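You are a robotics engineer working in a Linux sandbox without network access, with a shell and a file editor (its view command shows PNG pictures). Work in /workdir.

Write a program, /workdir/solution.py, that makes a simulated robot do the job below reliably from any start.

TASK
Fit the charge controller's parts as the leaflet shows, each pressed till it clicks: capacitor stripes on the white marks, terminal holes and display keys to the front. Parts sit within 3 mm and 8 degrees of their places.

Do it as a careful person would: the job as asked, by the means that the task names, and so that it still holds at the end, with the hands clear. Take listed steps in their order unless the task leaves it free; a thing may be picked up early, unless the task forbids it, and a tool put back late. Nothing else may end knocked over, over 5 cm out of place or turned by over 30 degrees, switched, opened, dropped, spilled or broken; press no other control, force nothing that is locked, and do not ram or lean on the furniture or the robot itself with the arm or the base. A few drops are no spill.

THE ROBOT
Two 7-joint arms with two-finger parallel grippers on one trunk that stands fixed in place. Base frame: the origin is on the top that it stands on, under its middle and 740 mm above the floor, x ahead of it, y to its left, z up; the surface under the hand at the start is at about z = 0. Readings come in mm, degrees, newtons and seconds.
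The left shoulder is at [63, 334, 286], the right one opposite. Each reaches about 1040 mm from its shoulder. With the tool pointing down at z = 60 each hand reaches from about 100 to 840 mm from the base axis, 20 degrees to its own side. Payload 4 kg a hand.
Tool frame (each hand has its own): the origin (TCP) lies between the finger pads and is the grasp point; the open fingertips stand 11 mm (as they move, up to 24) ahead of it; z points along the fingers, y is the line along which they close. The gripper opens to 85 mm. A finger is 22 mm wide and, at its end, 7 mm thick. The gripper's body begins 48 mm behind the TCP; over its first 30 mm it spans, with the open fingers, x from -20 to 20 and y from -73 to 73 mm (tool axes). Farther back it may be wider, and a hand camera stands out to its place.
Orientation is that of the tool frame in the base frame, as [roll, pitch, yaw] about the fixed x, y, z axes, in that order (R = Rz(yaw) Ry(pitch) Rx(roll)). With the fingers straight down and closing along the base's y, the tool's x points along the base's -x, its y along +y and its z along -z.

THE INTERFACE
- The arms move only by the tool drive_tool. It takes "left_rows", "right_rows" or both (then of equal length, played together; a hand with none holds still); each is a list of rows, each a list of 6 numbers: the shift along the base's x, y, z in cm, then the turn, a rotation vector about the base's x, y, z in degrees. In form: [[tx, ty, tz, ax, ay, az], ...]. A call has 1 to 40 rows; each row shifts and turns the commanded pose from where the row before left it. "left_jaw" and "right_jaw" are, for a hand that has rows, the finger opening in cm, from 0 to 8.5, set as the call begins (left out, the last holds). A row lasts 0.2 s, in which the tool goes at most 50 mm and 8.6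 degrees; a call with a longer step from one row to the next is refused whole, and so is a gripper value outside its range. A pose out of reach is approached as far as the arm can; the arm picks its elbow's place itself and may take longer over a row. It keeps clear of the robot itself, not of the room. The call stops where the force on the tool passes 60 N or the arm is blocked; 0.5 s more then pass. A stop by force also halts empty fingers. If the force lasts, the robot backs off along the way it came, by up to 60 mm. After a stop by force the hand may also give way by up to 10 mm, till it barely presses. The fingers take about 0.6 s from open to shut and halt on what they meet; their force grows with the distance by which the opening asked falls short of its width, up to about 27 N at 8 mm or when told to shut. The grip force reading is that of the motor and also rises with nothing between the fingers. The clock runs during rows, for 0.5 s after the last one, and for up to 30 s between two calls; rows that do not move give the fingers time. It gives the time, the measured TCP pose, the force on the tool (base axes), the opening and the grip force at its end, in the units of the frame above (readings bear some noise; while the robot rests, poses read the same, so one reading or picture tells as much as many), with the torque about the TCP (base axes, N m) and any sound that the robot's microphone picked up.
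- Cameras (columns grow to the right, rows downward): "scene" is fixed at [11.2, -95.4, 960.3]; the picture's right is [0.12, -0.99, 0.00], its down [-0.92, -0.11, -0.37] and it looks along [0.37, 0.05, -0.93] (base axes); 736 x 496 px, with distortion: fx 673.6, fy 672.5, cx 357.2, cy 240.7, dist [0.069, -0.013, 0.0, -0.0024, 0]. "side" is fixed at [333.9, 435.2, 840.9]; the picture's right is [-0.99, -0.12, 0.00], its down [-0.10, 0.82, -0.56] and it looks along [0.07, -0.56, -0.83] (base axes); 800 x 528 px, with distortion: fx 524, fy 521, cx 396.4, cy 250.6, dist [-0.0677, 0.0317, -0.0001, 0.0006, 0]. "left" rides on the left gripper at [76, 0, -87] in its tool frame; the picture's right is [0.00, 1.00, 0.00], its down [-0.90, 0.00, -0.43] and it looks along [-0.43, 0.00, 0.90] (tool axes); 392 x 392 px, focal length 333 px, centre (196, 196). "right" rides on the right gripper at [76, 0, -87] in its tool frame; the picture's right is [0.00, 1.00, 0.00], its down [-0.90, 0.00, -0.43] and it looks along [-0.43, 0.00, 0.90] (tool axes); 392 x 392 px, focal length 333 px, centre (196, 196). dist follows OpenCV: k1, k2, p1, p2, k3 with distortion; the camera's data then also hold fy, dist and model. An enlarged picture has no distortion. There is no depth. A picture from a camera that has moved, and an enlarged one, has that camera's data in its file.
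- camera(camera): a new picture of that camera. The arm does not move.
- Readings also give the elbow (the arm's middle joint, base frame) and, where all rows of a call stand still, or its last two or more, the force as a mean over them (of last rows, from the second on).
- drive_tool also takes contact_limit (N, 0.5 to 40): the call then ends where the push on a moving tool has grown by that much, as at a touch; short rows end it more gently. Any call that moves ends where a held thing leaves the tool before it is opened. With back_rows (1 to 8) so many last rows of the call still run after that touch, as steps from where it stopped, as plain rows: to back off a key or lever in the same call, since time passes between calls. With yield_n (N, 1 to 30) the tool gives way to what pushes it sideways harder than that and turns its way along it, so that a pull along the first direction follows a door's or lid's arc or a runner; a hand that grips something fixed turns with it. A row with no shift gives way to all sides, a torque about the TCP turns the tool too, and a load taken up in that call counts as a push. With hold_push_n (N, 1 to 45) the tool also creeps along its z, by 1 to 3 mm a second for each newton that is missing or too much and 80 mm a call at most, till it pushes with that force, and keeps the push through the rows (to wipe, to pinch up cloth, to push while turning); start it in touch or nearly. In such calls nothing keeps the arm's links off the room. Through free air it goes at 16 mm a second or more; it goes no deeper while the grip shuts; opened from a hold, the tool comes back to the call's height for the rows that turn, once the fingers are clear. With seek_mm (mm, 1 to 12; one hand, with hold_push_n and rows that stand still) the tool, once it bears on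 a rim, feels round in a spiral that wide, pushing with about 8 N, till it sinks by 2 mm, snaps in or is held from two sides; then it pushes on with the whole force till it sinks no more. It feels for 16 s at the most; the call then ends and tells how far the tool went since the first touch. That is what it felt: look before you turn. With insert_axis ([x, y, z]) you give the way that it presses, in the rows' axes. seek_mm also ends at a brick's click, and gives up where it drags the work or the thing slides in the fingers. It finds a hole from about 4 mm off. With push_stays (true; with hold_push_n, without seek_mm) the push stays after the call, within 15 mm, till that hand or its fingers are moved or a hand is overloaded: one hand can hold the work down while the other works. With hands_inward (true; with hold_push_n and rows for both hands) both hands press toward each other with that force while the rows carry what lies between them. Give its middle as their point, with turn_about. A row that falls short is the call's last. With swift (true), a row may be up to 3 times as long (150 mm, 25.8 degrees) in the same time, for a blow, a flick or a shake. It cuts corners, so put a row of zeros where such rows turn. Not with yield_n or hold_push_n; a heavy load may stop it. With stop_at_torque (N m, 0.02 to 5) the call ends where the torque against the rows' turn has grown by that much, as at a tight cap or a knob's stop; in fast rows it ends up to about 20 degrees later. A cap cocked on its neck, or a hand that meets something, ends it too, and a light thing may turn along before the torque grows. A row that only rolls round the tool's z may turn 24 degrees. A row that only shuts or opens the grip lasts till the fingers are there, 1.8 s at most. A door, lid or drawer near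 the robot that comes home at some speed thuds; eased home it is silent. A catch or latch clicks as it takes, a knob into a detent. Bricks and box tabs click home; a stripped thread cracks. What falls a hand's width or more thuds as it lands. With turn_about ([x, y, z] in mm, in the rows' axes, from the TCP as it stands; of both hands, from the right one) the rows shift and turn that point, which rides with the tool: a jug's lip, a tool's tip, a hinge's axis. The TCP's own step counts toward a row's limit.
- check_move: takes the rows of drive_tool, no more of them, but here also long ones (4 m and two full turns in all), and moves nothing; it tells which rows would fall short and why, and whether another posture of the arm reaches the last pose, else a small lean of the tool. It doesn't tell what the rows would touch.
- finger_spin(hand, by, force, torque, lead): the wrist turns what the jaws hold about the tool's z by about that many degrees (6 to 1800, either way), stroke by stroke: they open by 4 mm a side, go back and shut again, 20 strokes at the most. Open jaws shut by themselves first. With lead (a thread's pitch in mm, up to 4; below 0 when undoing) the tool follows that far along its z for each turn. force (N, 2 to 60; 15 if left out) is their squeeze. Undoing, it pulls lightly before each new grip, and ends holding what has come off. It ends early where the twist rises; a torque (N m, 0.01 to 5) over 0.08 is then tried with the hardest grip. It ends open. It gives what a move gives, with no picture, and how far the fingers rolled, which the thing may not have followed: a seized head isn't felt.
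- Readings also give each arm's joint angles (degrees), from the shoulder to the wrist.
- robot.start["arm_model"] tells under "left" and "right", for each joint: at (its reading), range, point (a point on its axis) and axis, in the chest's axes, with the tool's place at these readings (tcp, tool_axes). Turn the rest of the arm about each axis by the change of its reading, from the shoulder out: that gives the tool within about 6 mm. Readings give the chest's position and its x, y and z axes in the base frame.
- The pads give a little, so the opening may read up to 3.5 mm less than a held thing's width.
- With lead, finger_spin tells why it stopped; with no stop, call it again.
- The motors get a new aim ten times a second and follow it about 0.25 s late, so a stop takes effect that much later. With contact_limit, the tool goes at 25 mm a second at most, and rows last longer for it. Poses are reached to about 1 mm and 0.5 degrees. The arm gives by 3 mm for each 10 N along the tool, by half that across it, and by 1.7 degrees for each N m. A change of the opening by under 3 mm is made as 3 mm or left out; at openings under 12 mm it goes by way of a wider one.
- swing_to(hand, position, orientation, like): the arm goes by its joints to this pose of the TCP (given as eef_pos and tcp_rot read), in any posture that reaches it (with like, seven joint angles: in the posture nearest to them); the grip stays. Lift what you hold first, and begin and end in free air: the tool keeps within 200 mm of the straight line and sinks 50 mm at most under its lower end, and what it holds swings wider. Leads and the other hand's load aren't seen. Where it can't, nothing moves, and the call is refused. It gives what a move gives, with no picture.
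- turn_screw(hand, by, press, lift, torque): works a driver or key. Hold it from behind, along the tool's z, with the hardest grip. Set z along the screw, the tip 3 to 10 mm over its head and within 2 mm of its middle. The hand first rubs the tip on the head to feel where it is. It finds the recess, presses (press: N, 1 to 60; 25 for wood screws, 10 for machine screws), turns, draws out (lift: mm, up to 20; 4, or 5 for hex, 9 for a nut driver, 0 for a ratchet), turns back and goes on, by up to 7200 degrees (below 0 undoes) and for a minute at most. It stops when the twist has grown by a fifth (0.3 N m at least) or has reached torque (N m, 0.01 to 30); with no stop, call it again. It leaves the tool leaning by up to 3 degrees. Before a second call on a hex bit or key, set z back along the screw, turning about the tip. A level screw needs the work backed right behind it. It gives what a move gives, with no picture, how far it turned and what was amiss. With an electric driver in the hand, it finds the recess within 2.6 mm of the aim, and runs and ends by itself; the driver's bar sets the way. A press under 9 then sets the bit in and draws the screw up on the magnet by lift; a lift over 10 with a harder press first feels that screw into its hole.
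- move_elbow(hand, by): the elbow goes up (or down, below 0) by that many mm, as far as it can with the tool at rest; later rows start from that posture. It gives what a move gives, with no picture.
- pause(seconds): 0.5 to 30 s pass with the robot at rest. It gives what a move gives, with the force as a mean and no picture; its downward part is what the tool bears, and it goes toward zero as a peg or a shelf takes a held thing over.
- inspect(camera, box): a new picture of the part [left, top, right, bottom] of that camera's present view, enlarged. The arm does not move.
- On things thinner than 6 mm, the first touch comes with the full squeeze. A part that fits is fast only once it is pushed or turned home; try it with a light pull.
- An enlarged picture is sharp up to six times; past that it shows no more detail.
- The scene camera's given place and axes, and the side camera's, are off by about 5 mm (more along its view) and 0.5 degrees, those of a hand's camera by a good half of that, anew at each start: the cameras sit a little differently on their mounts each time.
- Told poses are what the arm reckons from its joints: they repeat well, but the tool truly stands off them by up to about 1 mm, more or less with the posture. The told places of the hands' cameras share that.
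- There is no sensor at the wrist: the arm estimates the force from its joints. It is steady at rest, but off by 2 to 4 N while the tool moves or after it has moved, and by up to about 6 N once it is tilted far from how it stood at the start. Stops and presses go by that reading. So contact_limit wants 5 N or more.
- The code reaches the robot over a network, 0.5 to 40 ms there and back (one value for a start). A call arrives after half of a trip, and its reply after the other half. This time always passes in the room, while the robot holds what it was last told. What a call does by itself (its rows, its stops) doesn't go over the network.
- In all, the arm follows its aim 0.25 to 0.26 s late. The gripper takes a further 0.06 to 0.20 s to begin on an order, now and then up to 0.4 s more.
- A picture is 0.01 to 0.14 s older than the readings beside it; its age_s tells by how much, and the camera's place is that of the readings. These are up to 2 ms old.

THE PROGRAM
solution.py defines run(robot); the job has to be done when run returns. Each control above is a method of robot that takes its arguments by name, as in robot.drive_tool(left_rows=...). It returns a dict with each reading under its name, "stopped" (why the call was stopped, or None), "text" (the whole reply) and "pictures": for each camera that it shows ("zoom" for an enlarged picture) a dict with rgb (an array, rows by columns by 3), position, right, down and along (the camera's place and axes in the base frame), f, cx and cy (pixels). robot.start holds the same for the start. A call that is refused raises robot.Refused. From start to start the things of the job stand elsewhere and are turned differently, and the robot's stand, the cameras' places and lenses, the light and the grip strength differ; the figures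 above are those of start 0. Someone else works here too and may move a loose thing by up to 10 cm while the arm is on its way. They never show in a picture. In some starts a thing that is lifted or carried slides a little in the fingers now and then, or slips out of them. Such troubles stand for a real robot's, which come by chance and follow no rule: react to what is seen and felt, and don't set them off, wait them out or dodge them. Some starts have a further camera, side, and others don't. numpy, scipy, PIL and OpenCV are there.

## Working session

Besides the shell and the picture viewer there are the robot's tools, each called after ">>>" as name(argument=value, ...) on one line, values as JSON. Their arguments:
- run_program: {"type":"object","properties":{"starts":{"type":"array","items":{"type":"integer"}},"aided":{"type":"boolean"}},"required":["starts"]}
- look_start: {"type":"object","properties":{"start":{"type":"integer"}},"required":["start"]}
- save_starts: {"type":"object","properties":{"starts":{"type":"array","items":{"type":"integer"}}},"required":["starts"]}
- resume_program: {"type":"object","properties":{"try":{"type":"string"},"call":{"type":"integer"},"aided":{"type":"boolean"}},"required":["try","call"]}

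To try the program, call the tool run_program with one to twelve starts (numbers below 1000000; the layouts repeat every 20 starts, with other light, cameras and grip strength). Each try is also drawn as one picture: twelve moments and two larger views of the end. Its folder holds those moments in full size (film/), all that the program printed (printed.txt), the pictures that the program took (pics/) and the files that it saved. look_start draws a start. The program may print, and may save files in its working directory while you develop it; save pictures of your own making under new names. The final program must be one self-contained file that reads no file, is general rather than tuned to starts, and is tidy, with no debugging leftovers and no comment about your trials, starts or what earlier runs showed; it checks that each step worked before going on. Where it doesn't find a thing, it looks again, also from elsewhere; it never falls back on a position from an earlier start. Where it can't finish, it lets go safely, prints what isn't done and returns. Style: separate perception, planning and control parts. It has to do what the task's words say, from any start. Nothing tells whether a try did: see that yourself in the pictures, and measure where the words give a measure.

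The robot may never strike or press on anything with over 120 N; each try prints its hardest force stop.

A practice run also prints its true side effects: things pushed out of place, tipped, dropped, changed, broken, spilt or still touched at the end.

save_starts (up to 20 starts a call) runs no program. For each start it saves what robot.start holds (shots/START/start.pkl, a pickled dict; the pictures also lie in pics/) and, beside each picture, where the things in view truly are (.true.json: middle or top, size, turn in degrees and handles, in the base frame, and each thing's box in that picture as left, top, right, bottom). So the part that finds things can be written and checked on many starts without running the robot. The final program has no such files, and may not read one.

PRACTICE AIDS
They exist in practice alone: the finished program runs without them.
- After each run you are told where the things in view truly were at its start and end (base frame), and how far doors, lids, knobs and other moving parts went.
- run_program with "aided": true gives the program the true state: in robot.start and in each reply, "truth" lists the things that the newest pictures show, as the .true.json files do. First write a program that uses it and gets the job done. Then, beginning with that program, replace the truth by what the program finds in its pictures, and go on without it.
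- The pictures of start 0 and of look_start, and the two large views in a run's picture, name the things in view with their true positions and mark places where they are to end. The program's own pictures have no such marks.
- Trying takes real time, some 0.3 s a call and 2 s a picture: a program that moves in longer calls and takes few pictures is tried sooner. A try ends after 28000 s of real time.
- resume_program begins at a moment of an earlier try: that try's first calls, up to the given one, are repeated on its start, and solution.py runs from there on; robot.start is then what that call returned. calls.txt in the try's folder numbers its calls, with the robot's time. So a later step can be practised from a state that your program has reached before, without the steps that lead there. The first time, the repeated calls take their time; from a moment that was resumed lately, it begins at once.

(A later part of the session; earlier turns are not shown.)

View /workdir/pics/a.png

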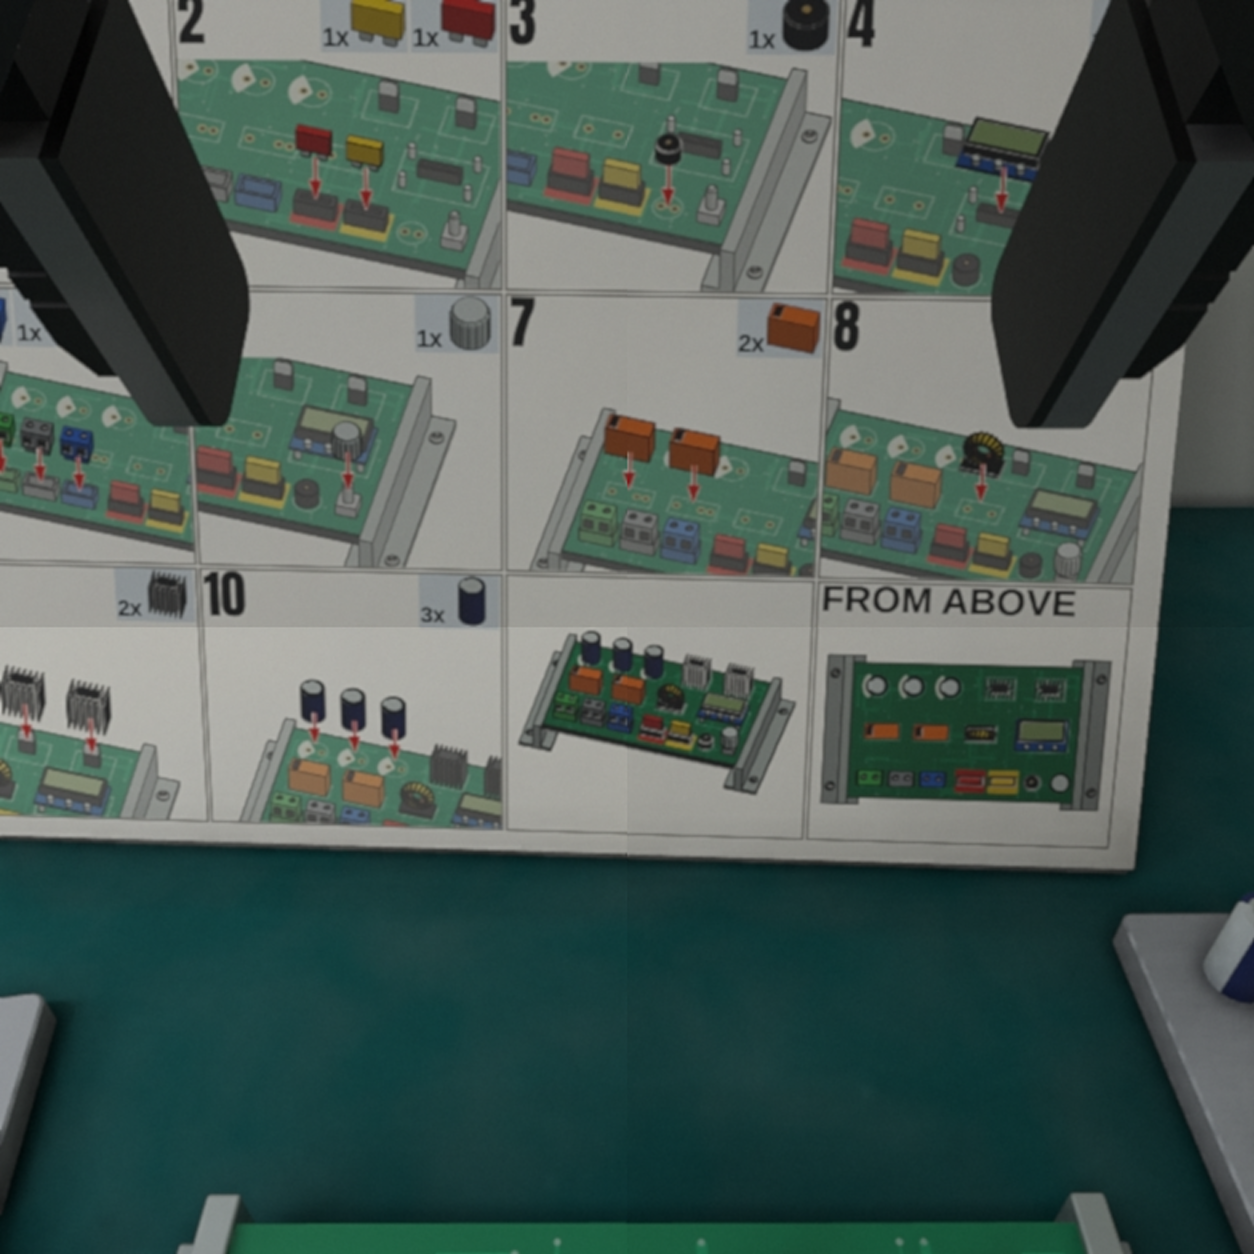

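View /workdir/pics/b.png

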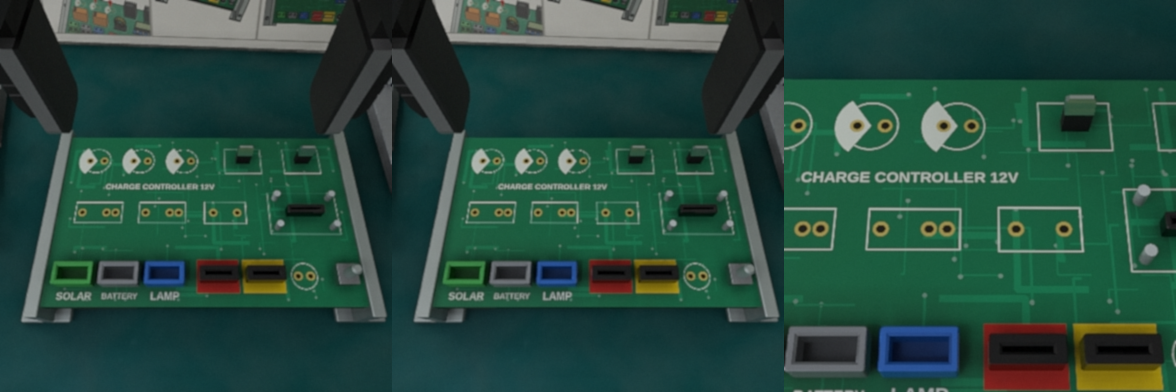

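View /workdir/runs/003_start0/film.png

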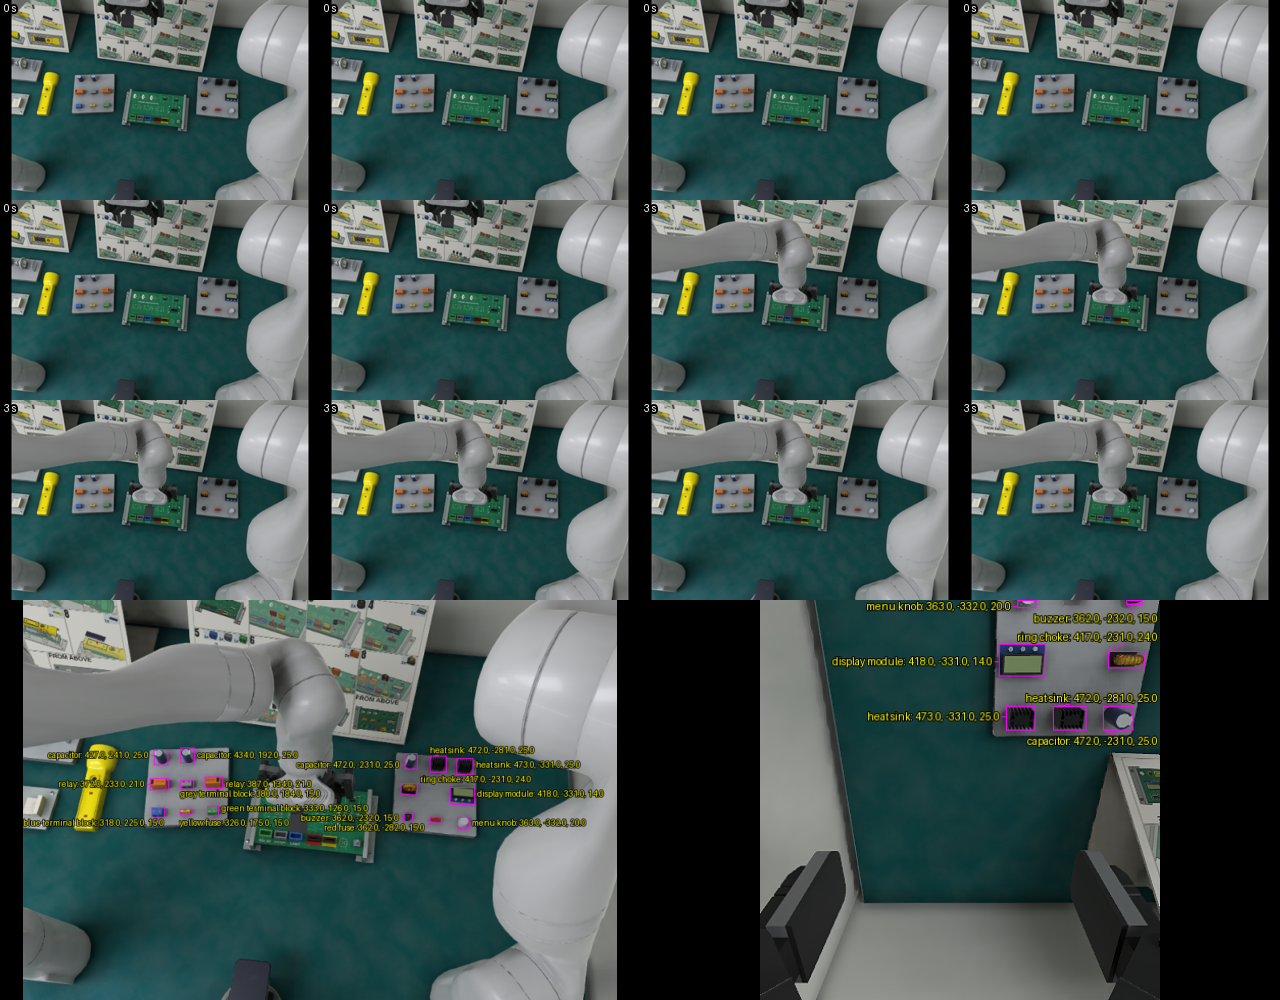

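```bash
cd /workdir; cat > exlib.py <<'E'
import numpy as np, cv2, pickle
from scipy.spatial.transform import Rotation as Rot
def R_of(r,h): return Rot.from_euler('xyz',r[h+'_tcp_rot'],degrees=True)
class B:
    def __init__(s,robot): s.r=robot; s.last=robot.start; s.n=0
    def show(s,h,tag=''):
        r=s.last
        print(tag,r['clock'],r[h+'_eef_pos'],r[h+'_tcp_rot'],'F',r[h+'_force'],'M',r[h+'_moment'],'op',r[h+'_opening'],r[h+'_gripper_force'],r[h+'_joint angles'],r['stopped'],{k:v for k,v in r.items() if not k.startswith(('left_','right_','chest')) and k not in('text','pictures','truth','clock','stopped','arm_model')})
    def go(s,h,p,R,jaw=None,settle=3,step=40,**k):
        p0=np.array(s.last[h+'_eef_pos']); R0=R_of(s.last,h)
        d=np.array(p)-p0; rv=(R*R0.inv()).as_rotvec(degrees=True)
        n=int(max(1,np.ceil(np.linalg.norm(d)/step),np.ceil(np.linalg.norm(rv)/8)))
        kw={h+'_rows':[list(d/n/10)+list(rv/n)]*n+[[0]*6]*settle}
        if jaw is not None: kw[h+'_jaw']=jaw
        s.last=s.r.drive_tool(**kw,**k); s.show(h,'go %s'%np.round(p,1))
    def shot(s,name,cam,box=None):
        r=s.r.camera(camera=cam) if box is None else s.r.inspect(camera=cam,box=[int(x) for x in box])
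        k=list(r['pictures']); p=r['pictures'][k[0]]
        cv2.imwrite(name+'.png',p['rgb'][...,::-1]); pickle.dump(p,open(name+'.pkl','wb')); return p
    def tiles(s,name,cam,box,n,m=None):
        w=(box[2]-box[0])//n; m=m or n
        rows=[]
        for i in range(m):
            rows.append(np.hstack([s.shot(f'{name}_{i}{j}',cam,[box[0]+j*w,box[1]+i*w,box[0]+j*w+w,box[1]+i*w+w])['rgb'] for j in range(n)]))
        cv2.imwrite(name+'.png',np.vstack(rows)[::-1,::-1,::-1])
def down(yaw,pitch=0): return Rot.from_euler('z',yaw,degrees=True)*Rot.from_euler('y',pitch,degrees=True)*Rot.from_euler('xyz',[180,0,180],degrees=True)
def aim(target,R,dist):
    "TCP position for the hand camera to look at target from dist"
    cam=np.array(target,float)-dist*R.apply([-0.43,0,0.903])
    return cam-R.apply([76,0,-87])
E
cat exlib.py > solution.py; cat >> solution.py <<'E'
def run(robot):
    b=B(robot)
    b.go('left',[330,-40,330],down(0,-25))
    b.tiles('leaf','left',[60,140,340,350],4,3)
    R=down(0,25.4)
    b.go('left',aim([340,-45,20],R,300),R)
    b.shot('boardall','left')
    b.tiles('board','left',[56,112,336,280],5,3)
    R=down(9,0)
    b.go('left',aim([380,184,20],R,230),R)
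    b.tiles('tl','left',[76,86,316,326],3)
    R=down(9,25.4)
    b.go('left',aim([380,184,20],R,260),R)
    b.tiles('tl2','left',[91,91,301,301],3)
    R=down(0,0)
    b.go('right',aim([417,-281,20],R,230),R)
    b.tiles('tr','right',[76,86,316,326],3)
    R=down(0,25.4)
    b.go('right',aim([417,-281,20],R,260),R)
    b.tiles('tr2','right',[91,91,301,301],3)
E
```

```text
(no output)
```

>>> run_program(starts=[0])

```text
start 0: the program ran to its end; ended at 15 s after 70 calls; force stops 0; side effects: none; picture: runs/004_start0/film.png
truly, at the start (base frame, mm): red fuse middle [362.0, -282.0, 15.0], turned -90.0 degrees; yellow fuse middle [326.0, 175.0, 15.0], turned -81.0 degrees; buzzer middle [362.0, -232.0, 15.0], turned -90.0 degrees; display module middle [418.0, -331.0, 14.0], turned -90.0 degrees; green terminal block middle [333.0, 126.0, 15.0], turned 99.0 degrees; grey terminal block middle [380.0, 184.0, 15.0], turned -81.0 degrees; blue terminal block middle [318.0, 225.0, 15.0], turned -81.0 degrees; menu knob middle [363.0, -332.0, 20.0], turned -90.0 degrees; relay middle [372.0, 233.0, 21.0], turned -81.0 degrees; relay middle [387.0, 134.0, 21.0], turned 99.0 degrees; ring choke middle [417.0, -231.0, 24.0], turned -90.0 degrees; heat sink middle [472.0, -281.0, 25.0], turned -90.0 degrees; heat sink middle [473.0, -331.0, 25.0], turned -90.0 degrees; capacitor middle [427.0, 241.0, 25.0], turned -81.0 degrees; capacitor middle [434.0, 192.0, 25.0], turned 99.0 degrees; capacitor middle [472.0, -231.0, 25.0], turned -90.0 degrees
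truly, at the end (base frame, mm): red fuse middle [362.0, -282.0, 15.0], turned -90.0 degrees; yellow fuse middle [326.0, 175.0, 15.0], turned -81.0 degrees; buzzer middle [362.0, -232.0, 15.0], turned -90.0 degrees; display module middle [418.0, -331.0, 14.0], turned -90.0 degrees; green terminal block middle [333.0, 126.0, 15.0], turned 99.0 degrees; grey terminal block middle [380.0, 184.0, 15.0], turned -81.0 degrees; blue terminal block middle [318.0, 225.0, 15.0], turned -81.0 degrees; menu knob middle [363.0, -332.0, 20.0], turned -90.0 degrees; relay middle [372.0, 233.0, 21.0], turned -81.0 degrees; relay middle [387.0, 134.0, 21.0], turned 99.0 degrees; ring choke middle [417.0, -231.0, 24.0], turned -90.0 degrees; heat sink middle [472.0, -281.0, 25.0], turned -90.0 degrees; heat sink middle [473.0, -331.0, 25.0], turned -90.0 degrees; capacitor middle [427.0, 241.0, 25.0], turned -81.0 degrees; capacitor middle [434.0, 192.0, 25.0], turned 99.0 degrees; capacitor middle [472.0, -231.0, 25.0], turned -90.0 degrees
go [330 -40 330] 2.0 [330.1, -40.6, 330.0] [-179.6, 25.0, -179.8] F [0.5, 1.5, -0.1] M [-0.15, 0.15, -0.17] op 85.3 0.1 [71.8, 12.6, 3.4, 93.3, 24.5, 66.3, 102.8] None {"left joints allow a turn about the tool's z of": [80.0, -330.0]}
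go [371.  -45.  208.9] 5.0 [371.1, -44.0, 208.5] [180.0, -25.5, 179.5] F [0.2, -0.6, 1.1] M [0.12, -0.11, -0.08] op 85.3 0.1 [39.1, 42.8, -1.8, 67.0, -14.9, 90.1, 142.4] None {"left joints allow a turn about the tool's z of": [90.0, -350.0]}
go [357.4 180.4 140.7] 7.9 [356.4, 179.9, 141.0] [179.8, -0.1, -170.8] F [-0.7, -0.4, -1.1] M [0.01, -0.05, -0.08] op 85.3 0.1 [31.8, 17.4, 6.3, 121.5, -2.7, 41.5, 147.0] None {"left joints allow a turn about the tool's z of": [110.0, -360.0]}
go [410.7 188.9 168.9] 10.2 [411.2, 188.9, 169.4] [-179.9, -25.0, -171.1] F [-0.8, -0.5, 0.0] M [0.12, -0.21, -0.05] op 85.3 0.0 [17.3, 34.5, 5.3, 91.0, -12.2, 78.4, 163.8] None {"left joints allow a turn about the tool's z of": [80.0, -360.0]}
go [ 394.1 -281.   140.7] 12.9 [393.7, -281.8, 141.1] [-180.0, 0.0, -179.9] F [-0.4, 0.0, 1.6] M [0.0, -0.09, 0.1] op 85.3 0.0 [51.8, 25.4, 58.6, 122.1, -29.5, 47.9, -155.0] None {"right joints allow a turn about the tool's z of": [70.0, -360.0]}
go [ 448.  -281.   168.9] 15.2 [448.3, -280.4, 168.0] [-180.0, -25.3, 180.0] F [-2.3, 0.7, 2.1] M [-0.12, -0.44, 0.01] op 85.3 0.0 [33.6, 45.5, 51.0, 86.1, -27.2, 89.8, -158.0] None {"right joints allow a turn about the tool's z of": [40.0, -360.0]}
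```

View /workdir/runs/004_start0/leaf.png

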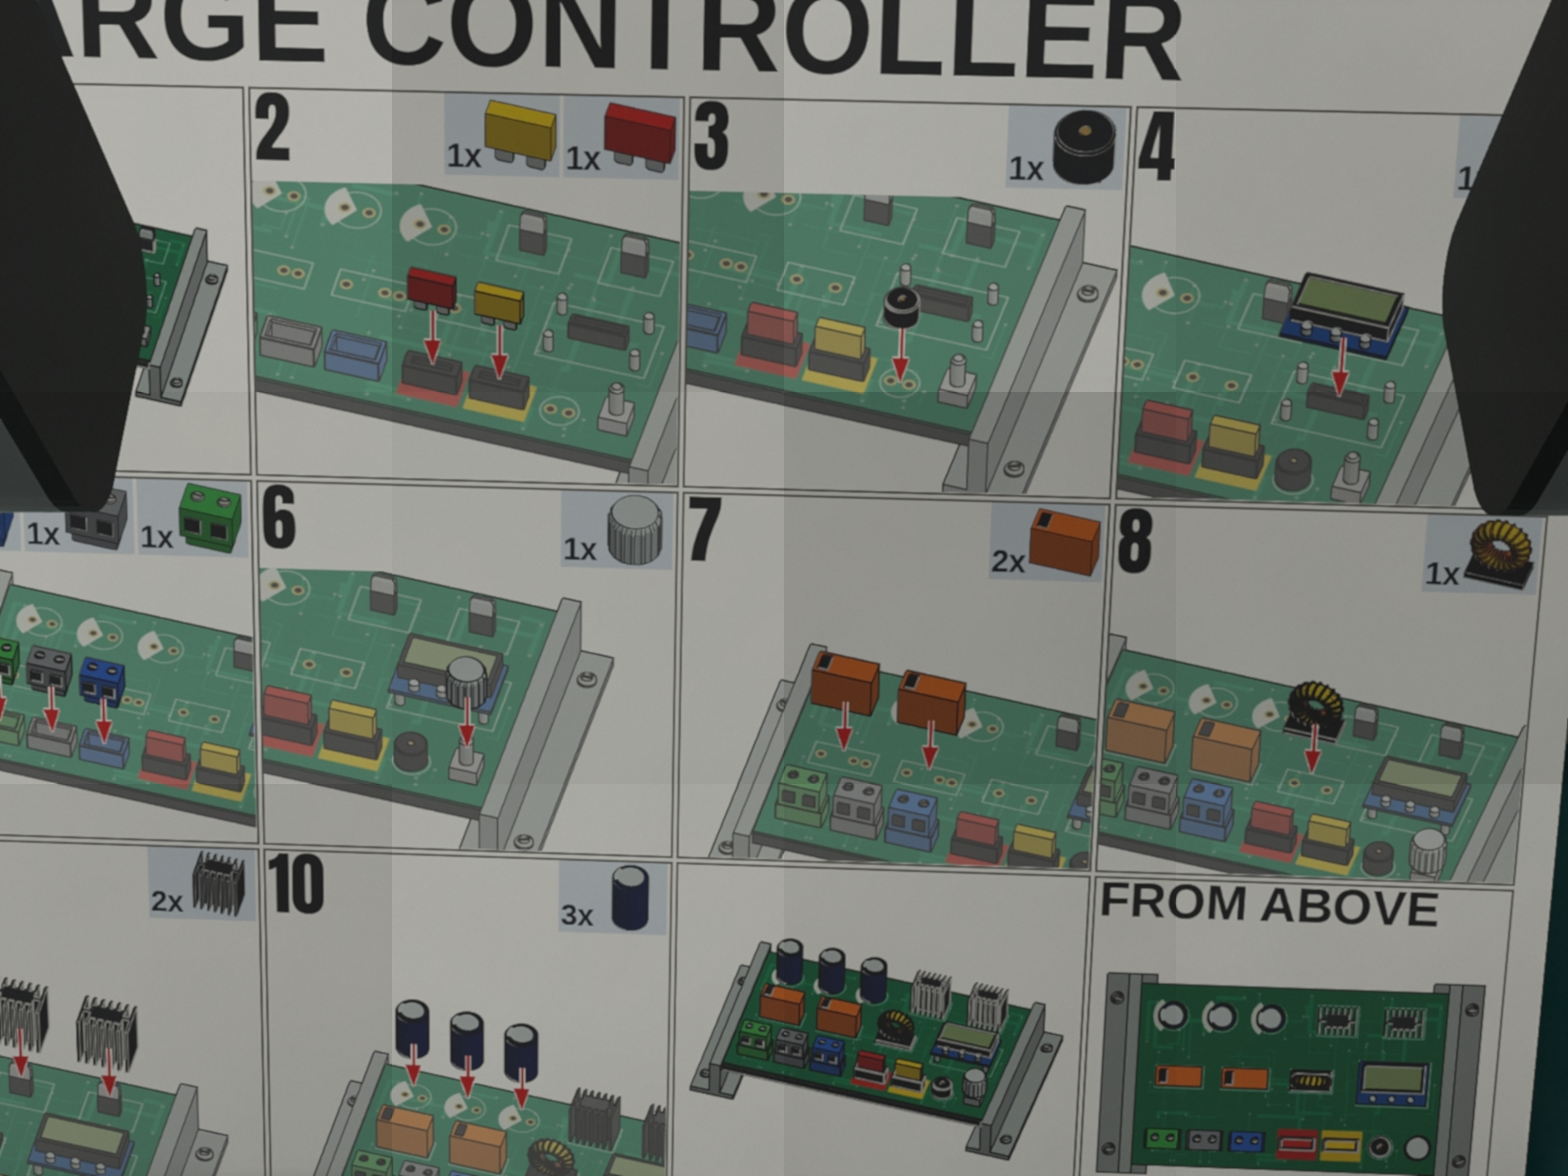

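View /workdir/runs/004_start0/board.png

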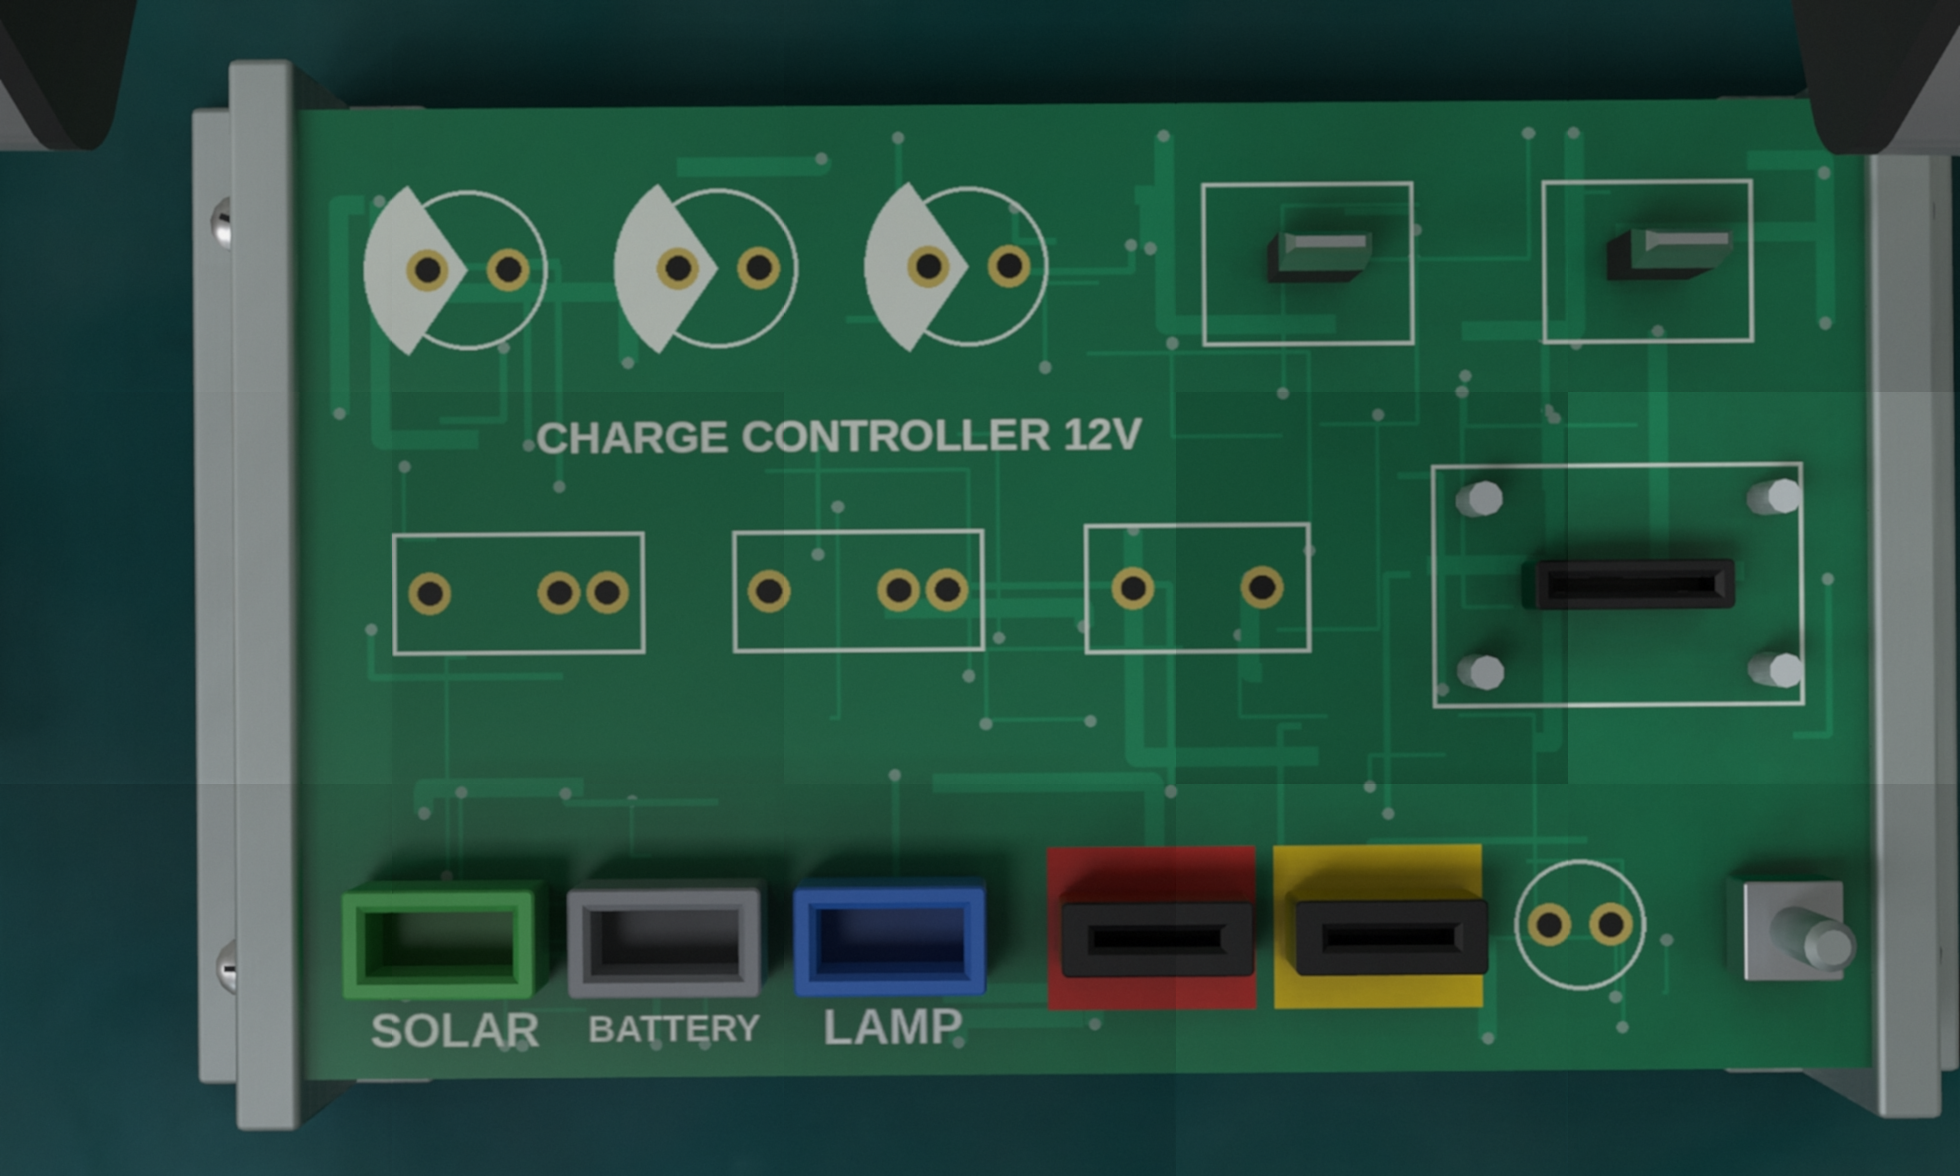

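View /workdir/runs/004_start0/tl.png

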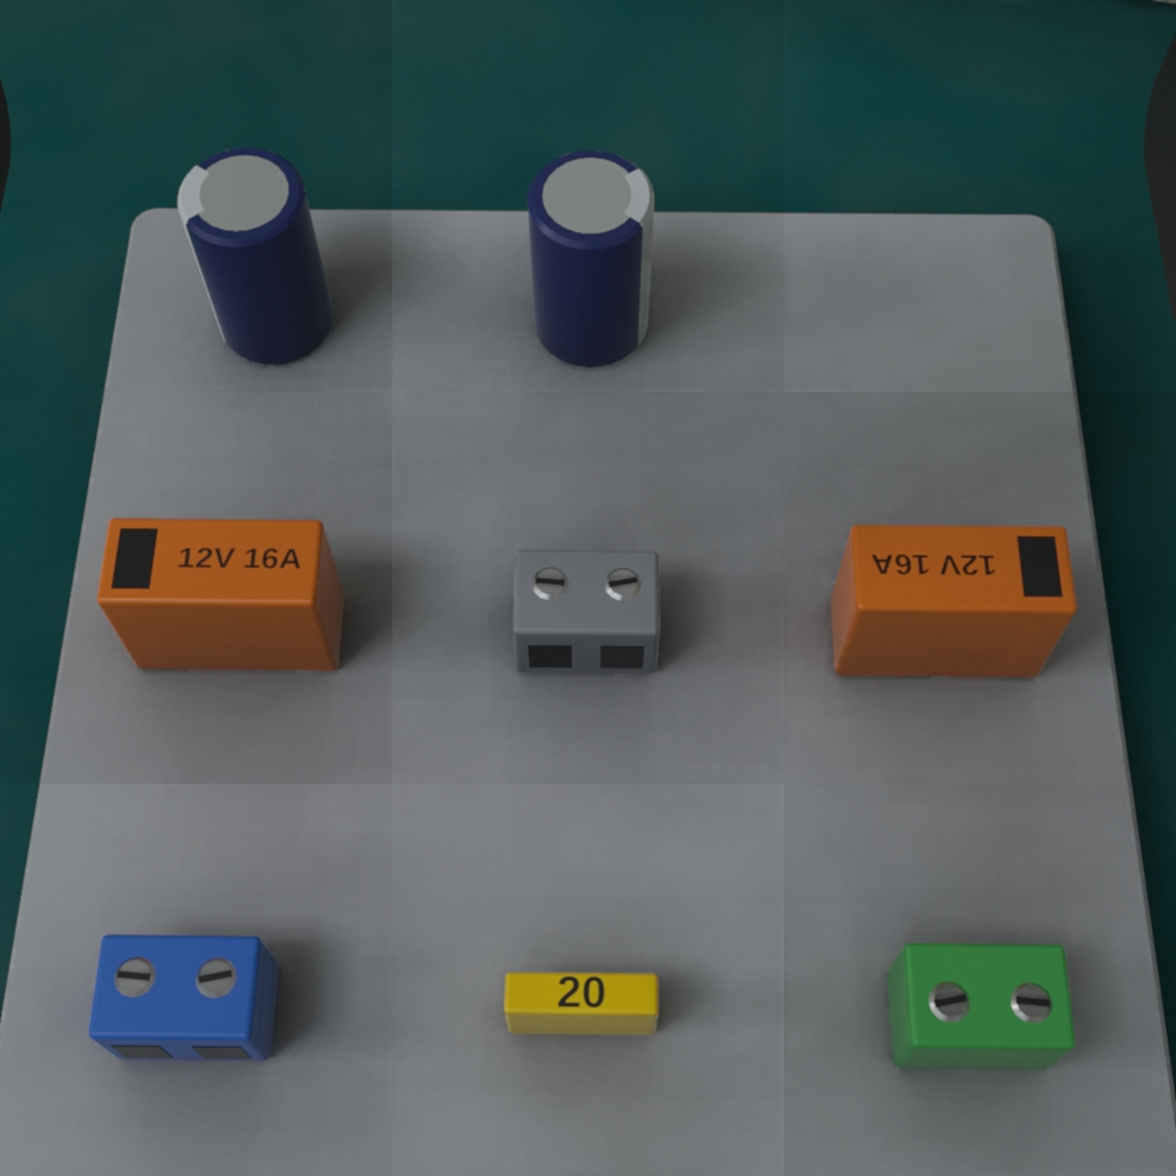

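View /workdir/runs/004_start0/tr.png

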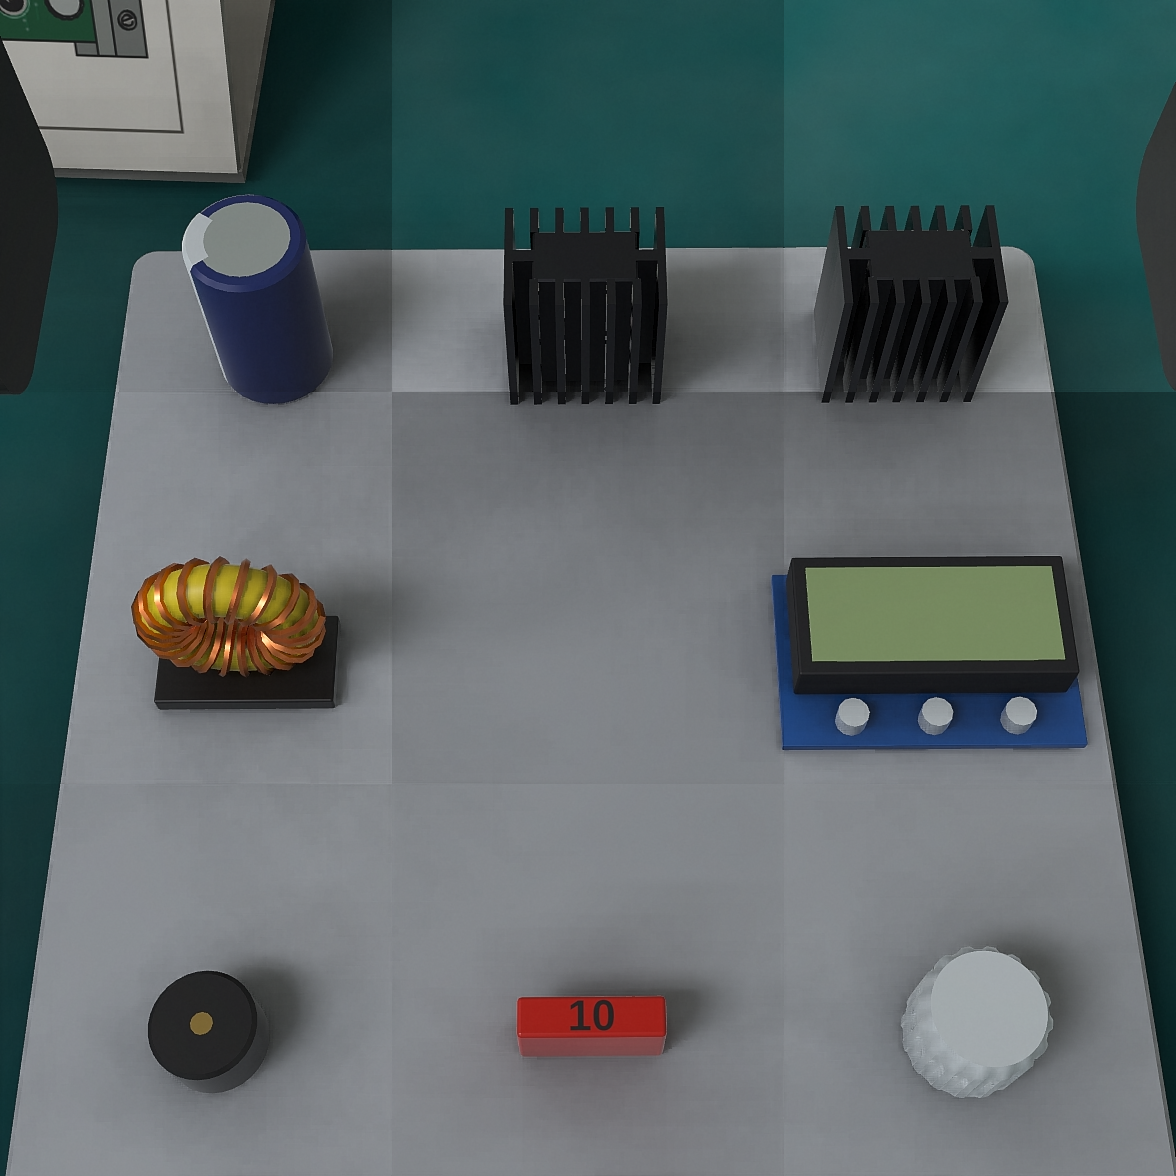

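```bash
cd /workdir; cat exlib.py > solution.py; cat >> solution.py <<'E'
def run(robot):
    b=B(robot)
    C=[341,-52,30]
    for h in ('left','right'):
        if h=='right':
            b.go('left',[330,250,250],down(90))
        k=0
        for yaw,pitch,d in [(0,0,260),(0,25,260),(0,-15,260),(45,0,260),(90,0,260),(90,25,260),(90,0,200),(90,-15,260),(135,0,260),(180,10,260),(180,25,260),(225,0,260),(270,0,260),(270,0,200),(270,25,260),(180,25,260),(90,0,260)]:
            R=down(yaw,pitch)
            b.go(h,aim(C,R,d),R,settle=5)
            r=dict(b.last)
            p=b.shot(f'{h}{k:02d}',h,[56,56,336,336] if d>210 else None)
            pickle.dump({a:v for a,v in r.items()},open(f'{h}{k:02d}_r.pkl','wb'))
            k+=1
E
```

```text
(no output)
```

>>> run_program(starts=[0])

```text
start 0: the program ran to its end; ended at 95 s after 69 calls; force stops 0; side effects: none; picture: runs/005_start0/film.png
truly, at the start (base frame, mm): red fuse middle [362.0, -282.0, 15.0], turned -90.0 degrees; yellow fuse middle [326.0, 175.0, 15.0], turned -81.0 degrees; buzzer middle [362.0, -232.0, 15.0], turned -90.0 degrees; display module middle [418.0, -331.0, 14.0], turned -90.0 degrees; green terminal block middle [333.0, 126.0, 15.0], turned 99.0 degrees; grey terminal block middle [380.0, 184.0, 15.0], turned -81.0 degrees; blue terminal block middle [318.0, 225.0, 15.0], turned -81.0 degrees; menu knob middle [363.0, -332.0, 20.0], turned -90.0 degrees; relay middle [372.0, 233.0, 21.0], turned -81.0 degrees; relay middle [387.0, 134.0, 21.0], turned 99.0 degrees; ring choke middle [417.0, -231.0, 24.0], turned -90.0 degrees; heat sink middle [472.0, -281.0, 25.0], turned -90.0 degrees; heat sink middle [473.0, -331.0, 25.0], turned -90.0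 degrees; capacitor middle [427.0, 241.0, 25.0], turned -81.0 degrees; capacitor middle [434.0, 192.0, 25.0], turned 99.0 degrees; capacitor middle [472.0, -231.0, 25.0], turned -90.0 degrees
truly, at the end (base frame, mm): red fuse middle [362.0, -282.0, 15.0], turned -90.0 degrees; yellow fuse middle [326.0, 175.0, 15.0], turned -81.0 degrees; buzzer middle [362.0, -232.0, 15.0], turned -90.0 degrees; display module middle [418.0, -331.0, 14.0], turned -90.0 degrees; green terminal block middle [333.0, 126.0, 15.0], turned 99.0 degrees; grey terminal block middle [380.0, 184.0, 15.0], turned -81.0 degrees; blue terminal block middle [318.0, 225.0, 15.0], turned -81.0 degrees; menu knob middle [363.0, -332.0, 20.0], turned -90.0 degrees; relay middle [372.0, 233.0, 21.0], turned -81.0 degrees; relay middle [387.0, 134.0, 21.0], turned 99.0 degrees; ring choke middle [417.0, -231.0, 24.0], turned -90.0 degrees; heat sink middle [472.0, -281.0, 25.0], turned -90.0 degrees; heat sink middle [473.0, -331.0, 25.0], turned -90.0 degrees; capacitor middle [427.0, 241.0, 25.0], turned -81.0 degrees; capacitor middle [434.0, 192.0, 25.0], turned 99.0 degrees; capacitor middle [472.0, -231.0, 25.0], turned -90.0 degrees
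w a turn about the tool's z of": [110.0, -360.0]}
go [ 341.  -124.8  163.5] 68.3 [340.2, -124.7, 163.3] [180.0, 15.0, -89.8] F [-0.9, -0.5, 1.1] M [0.05, -0.1, -0.13] op 85.3 0.1 [75.6, 22.1, 67.1, 126.2, -46.4, 52.3, -68.6] None {"right joints allow a turn about the tool's z of": [130.0, -270.0]}
go [366.3 -77.3 177.8] 71.0 [367.0, -77.5, 178.0] [179.9, -0.1, -45.4] F [-1.6, -0.4, 1.4] M [-0.11, -0.34, -0.2] op 85.3 0.2 [80.8, 29.2, 59.4, 108.3, -29.0, 59.3, -54.4] None {"right joints allow a turn about the tool's z of": [160.0, -330.0]}
go [350.6 -52.  181.8] 73.8 [350.5, -51.5, 181.6] [179.9, -10.0, 0.3] F [-1.2, -0.1, 0.3] M [-0.07, -0.24, 0.05] op 85.3 0.0 [88.8, 22.3, 52.2, 114.0, -15.7, 45.1, -29.2] None {"right joints allow a turn about the tool's z of": [200.0, -290.0]}
go [311.  -52.  179.1] 75.8 [311.0, -52.0, 178.5] [-179.8, -24.8, -0.3] F [-0.9, 0.8, 0.6] M [-0.13, 0.05, -0.05] op 85.3 0.0 [118.7, 22.3, 68.2, 127.1, -1.3, 29.2, -54.1] None {"right joints allow a turn about the tool's z of": [120.0, -270.0]}
go [366.3 -26.7 177.8] 78.8 [366.5, -27.0, 177.6] [180.0, -0.1, 45.1] F [-0.9, -0.5, 0.7] M [-0.11, -0.04, 0.03] op 85.3 0.0 [61.3, 25.2, 23.5, 101.6, -11.8, 55.5, 12.1] None {"right joints allow a turn about the tool's z of": [240.0, -240.0]}
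go [341.  -16.2 177.8] 81.5 [341.8, -16.0, 178.2] [-179.7, 0.0, 90.0] F [-0.8, -0.3, 0.6] M [0.04, -0.1, 0.05] op 85.3 0.2 [55.6, 23.5, 10.8, 102.6, -5.5, 54.6, 47.5] None {"right joints allow a turn about the tool's z of": [280.0, -200.0]}
go [341.  -42.  123.6] 83.5 [340.3, -41.8, 123.5] [179.7, -0.1, 90.0] F [-2.0, -0.5, 2.0] M [0.04, -0.24, -0.03] op 85.3 0.1 [54.6, 26.3, 12.1, 111.1, -7.7, 43.0, 51.9] None {"right joints allow a turn about the tool's z of": [280.0, -190.0]}
go [341.  -82.  179.1] 85.9 [341.6, -82.7, 178.8] [-179.8, -24.8, 90.1] F [-1.3, 0.1, 0.2] M [-0.04, -0.06, -0.15] op 85.3 0.0 [14.1, 13.9, -9.7, 124.8, -35.5, 36.9, 94.7] None {"right joints allow a turn about the tool's z of": [290.0, -190.0]}
go [311.  -52.  179.1] 90.7 [309.8, -51.3, 178.9] [-179.9, -25.1, -0.1] F [-1.4, -1.0, 0.9] M [0.09, -0.15, 0.13] op 85.3 0.1 [117.2, 20.9, 64.7, 127.1, 4.0, 29.2, -59.8] None {"right joints allow a turn about the tool's z of": [130.0, -270.0]}
go [341.  -87.8 177.8] 94.6 [341.9, -87.5, 177.8] [179.6, 0.2, -90.0] F [-0.9, 1.1, 0.4] M [-0.22, -0.14, -0.12] op 85.3 0.0 [88.7, 30.0, 69.5, 112.9, -33.0, 60.5, -94.1] None {"right joints allow a turn about the tool's z of": [120.0, -360.0]}
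```

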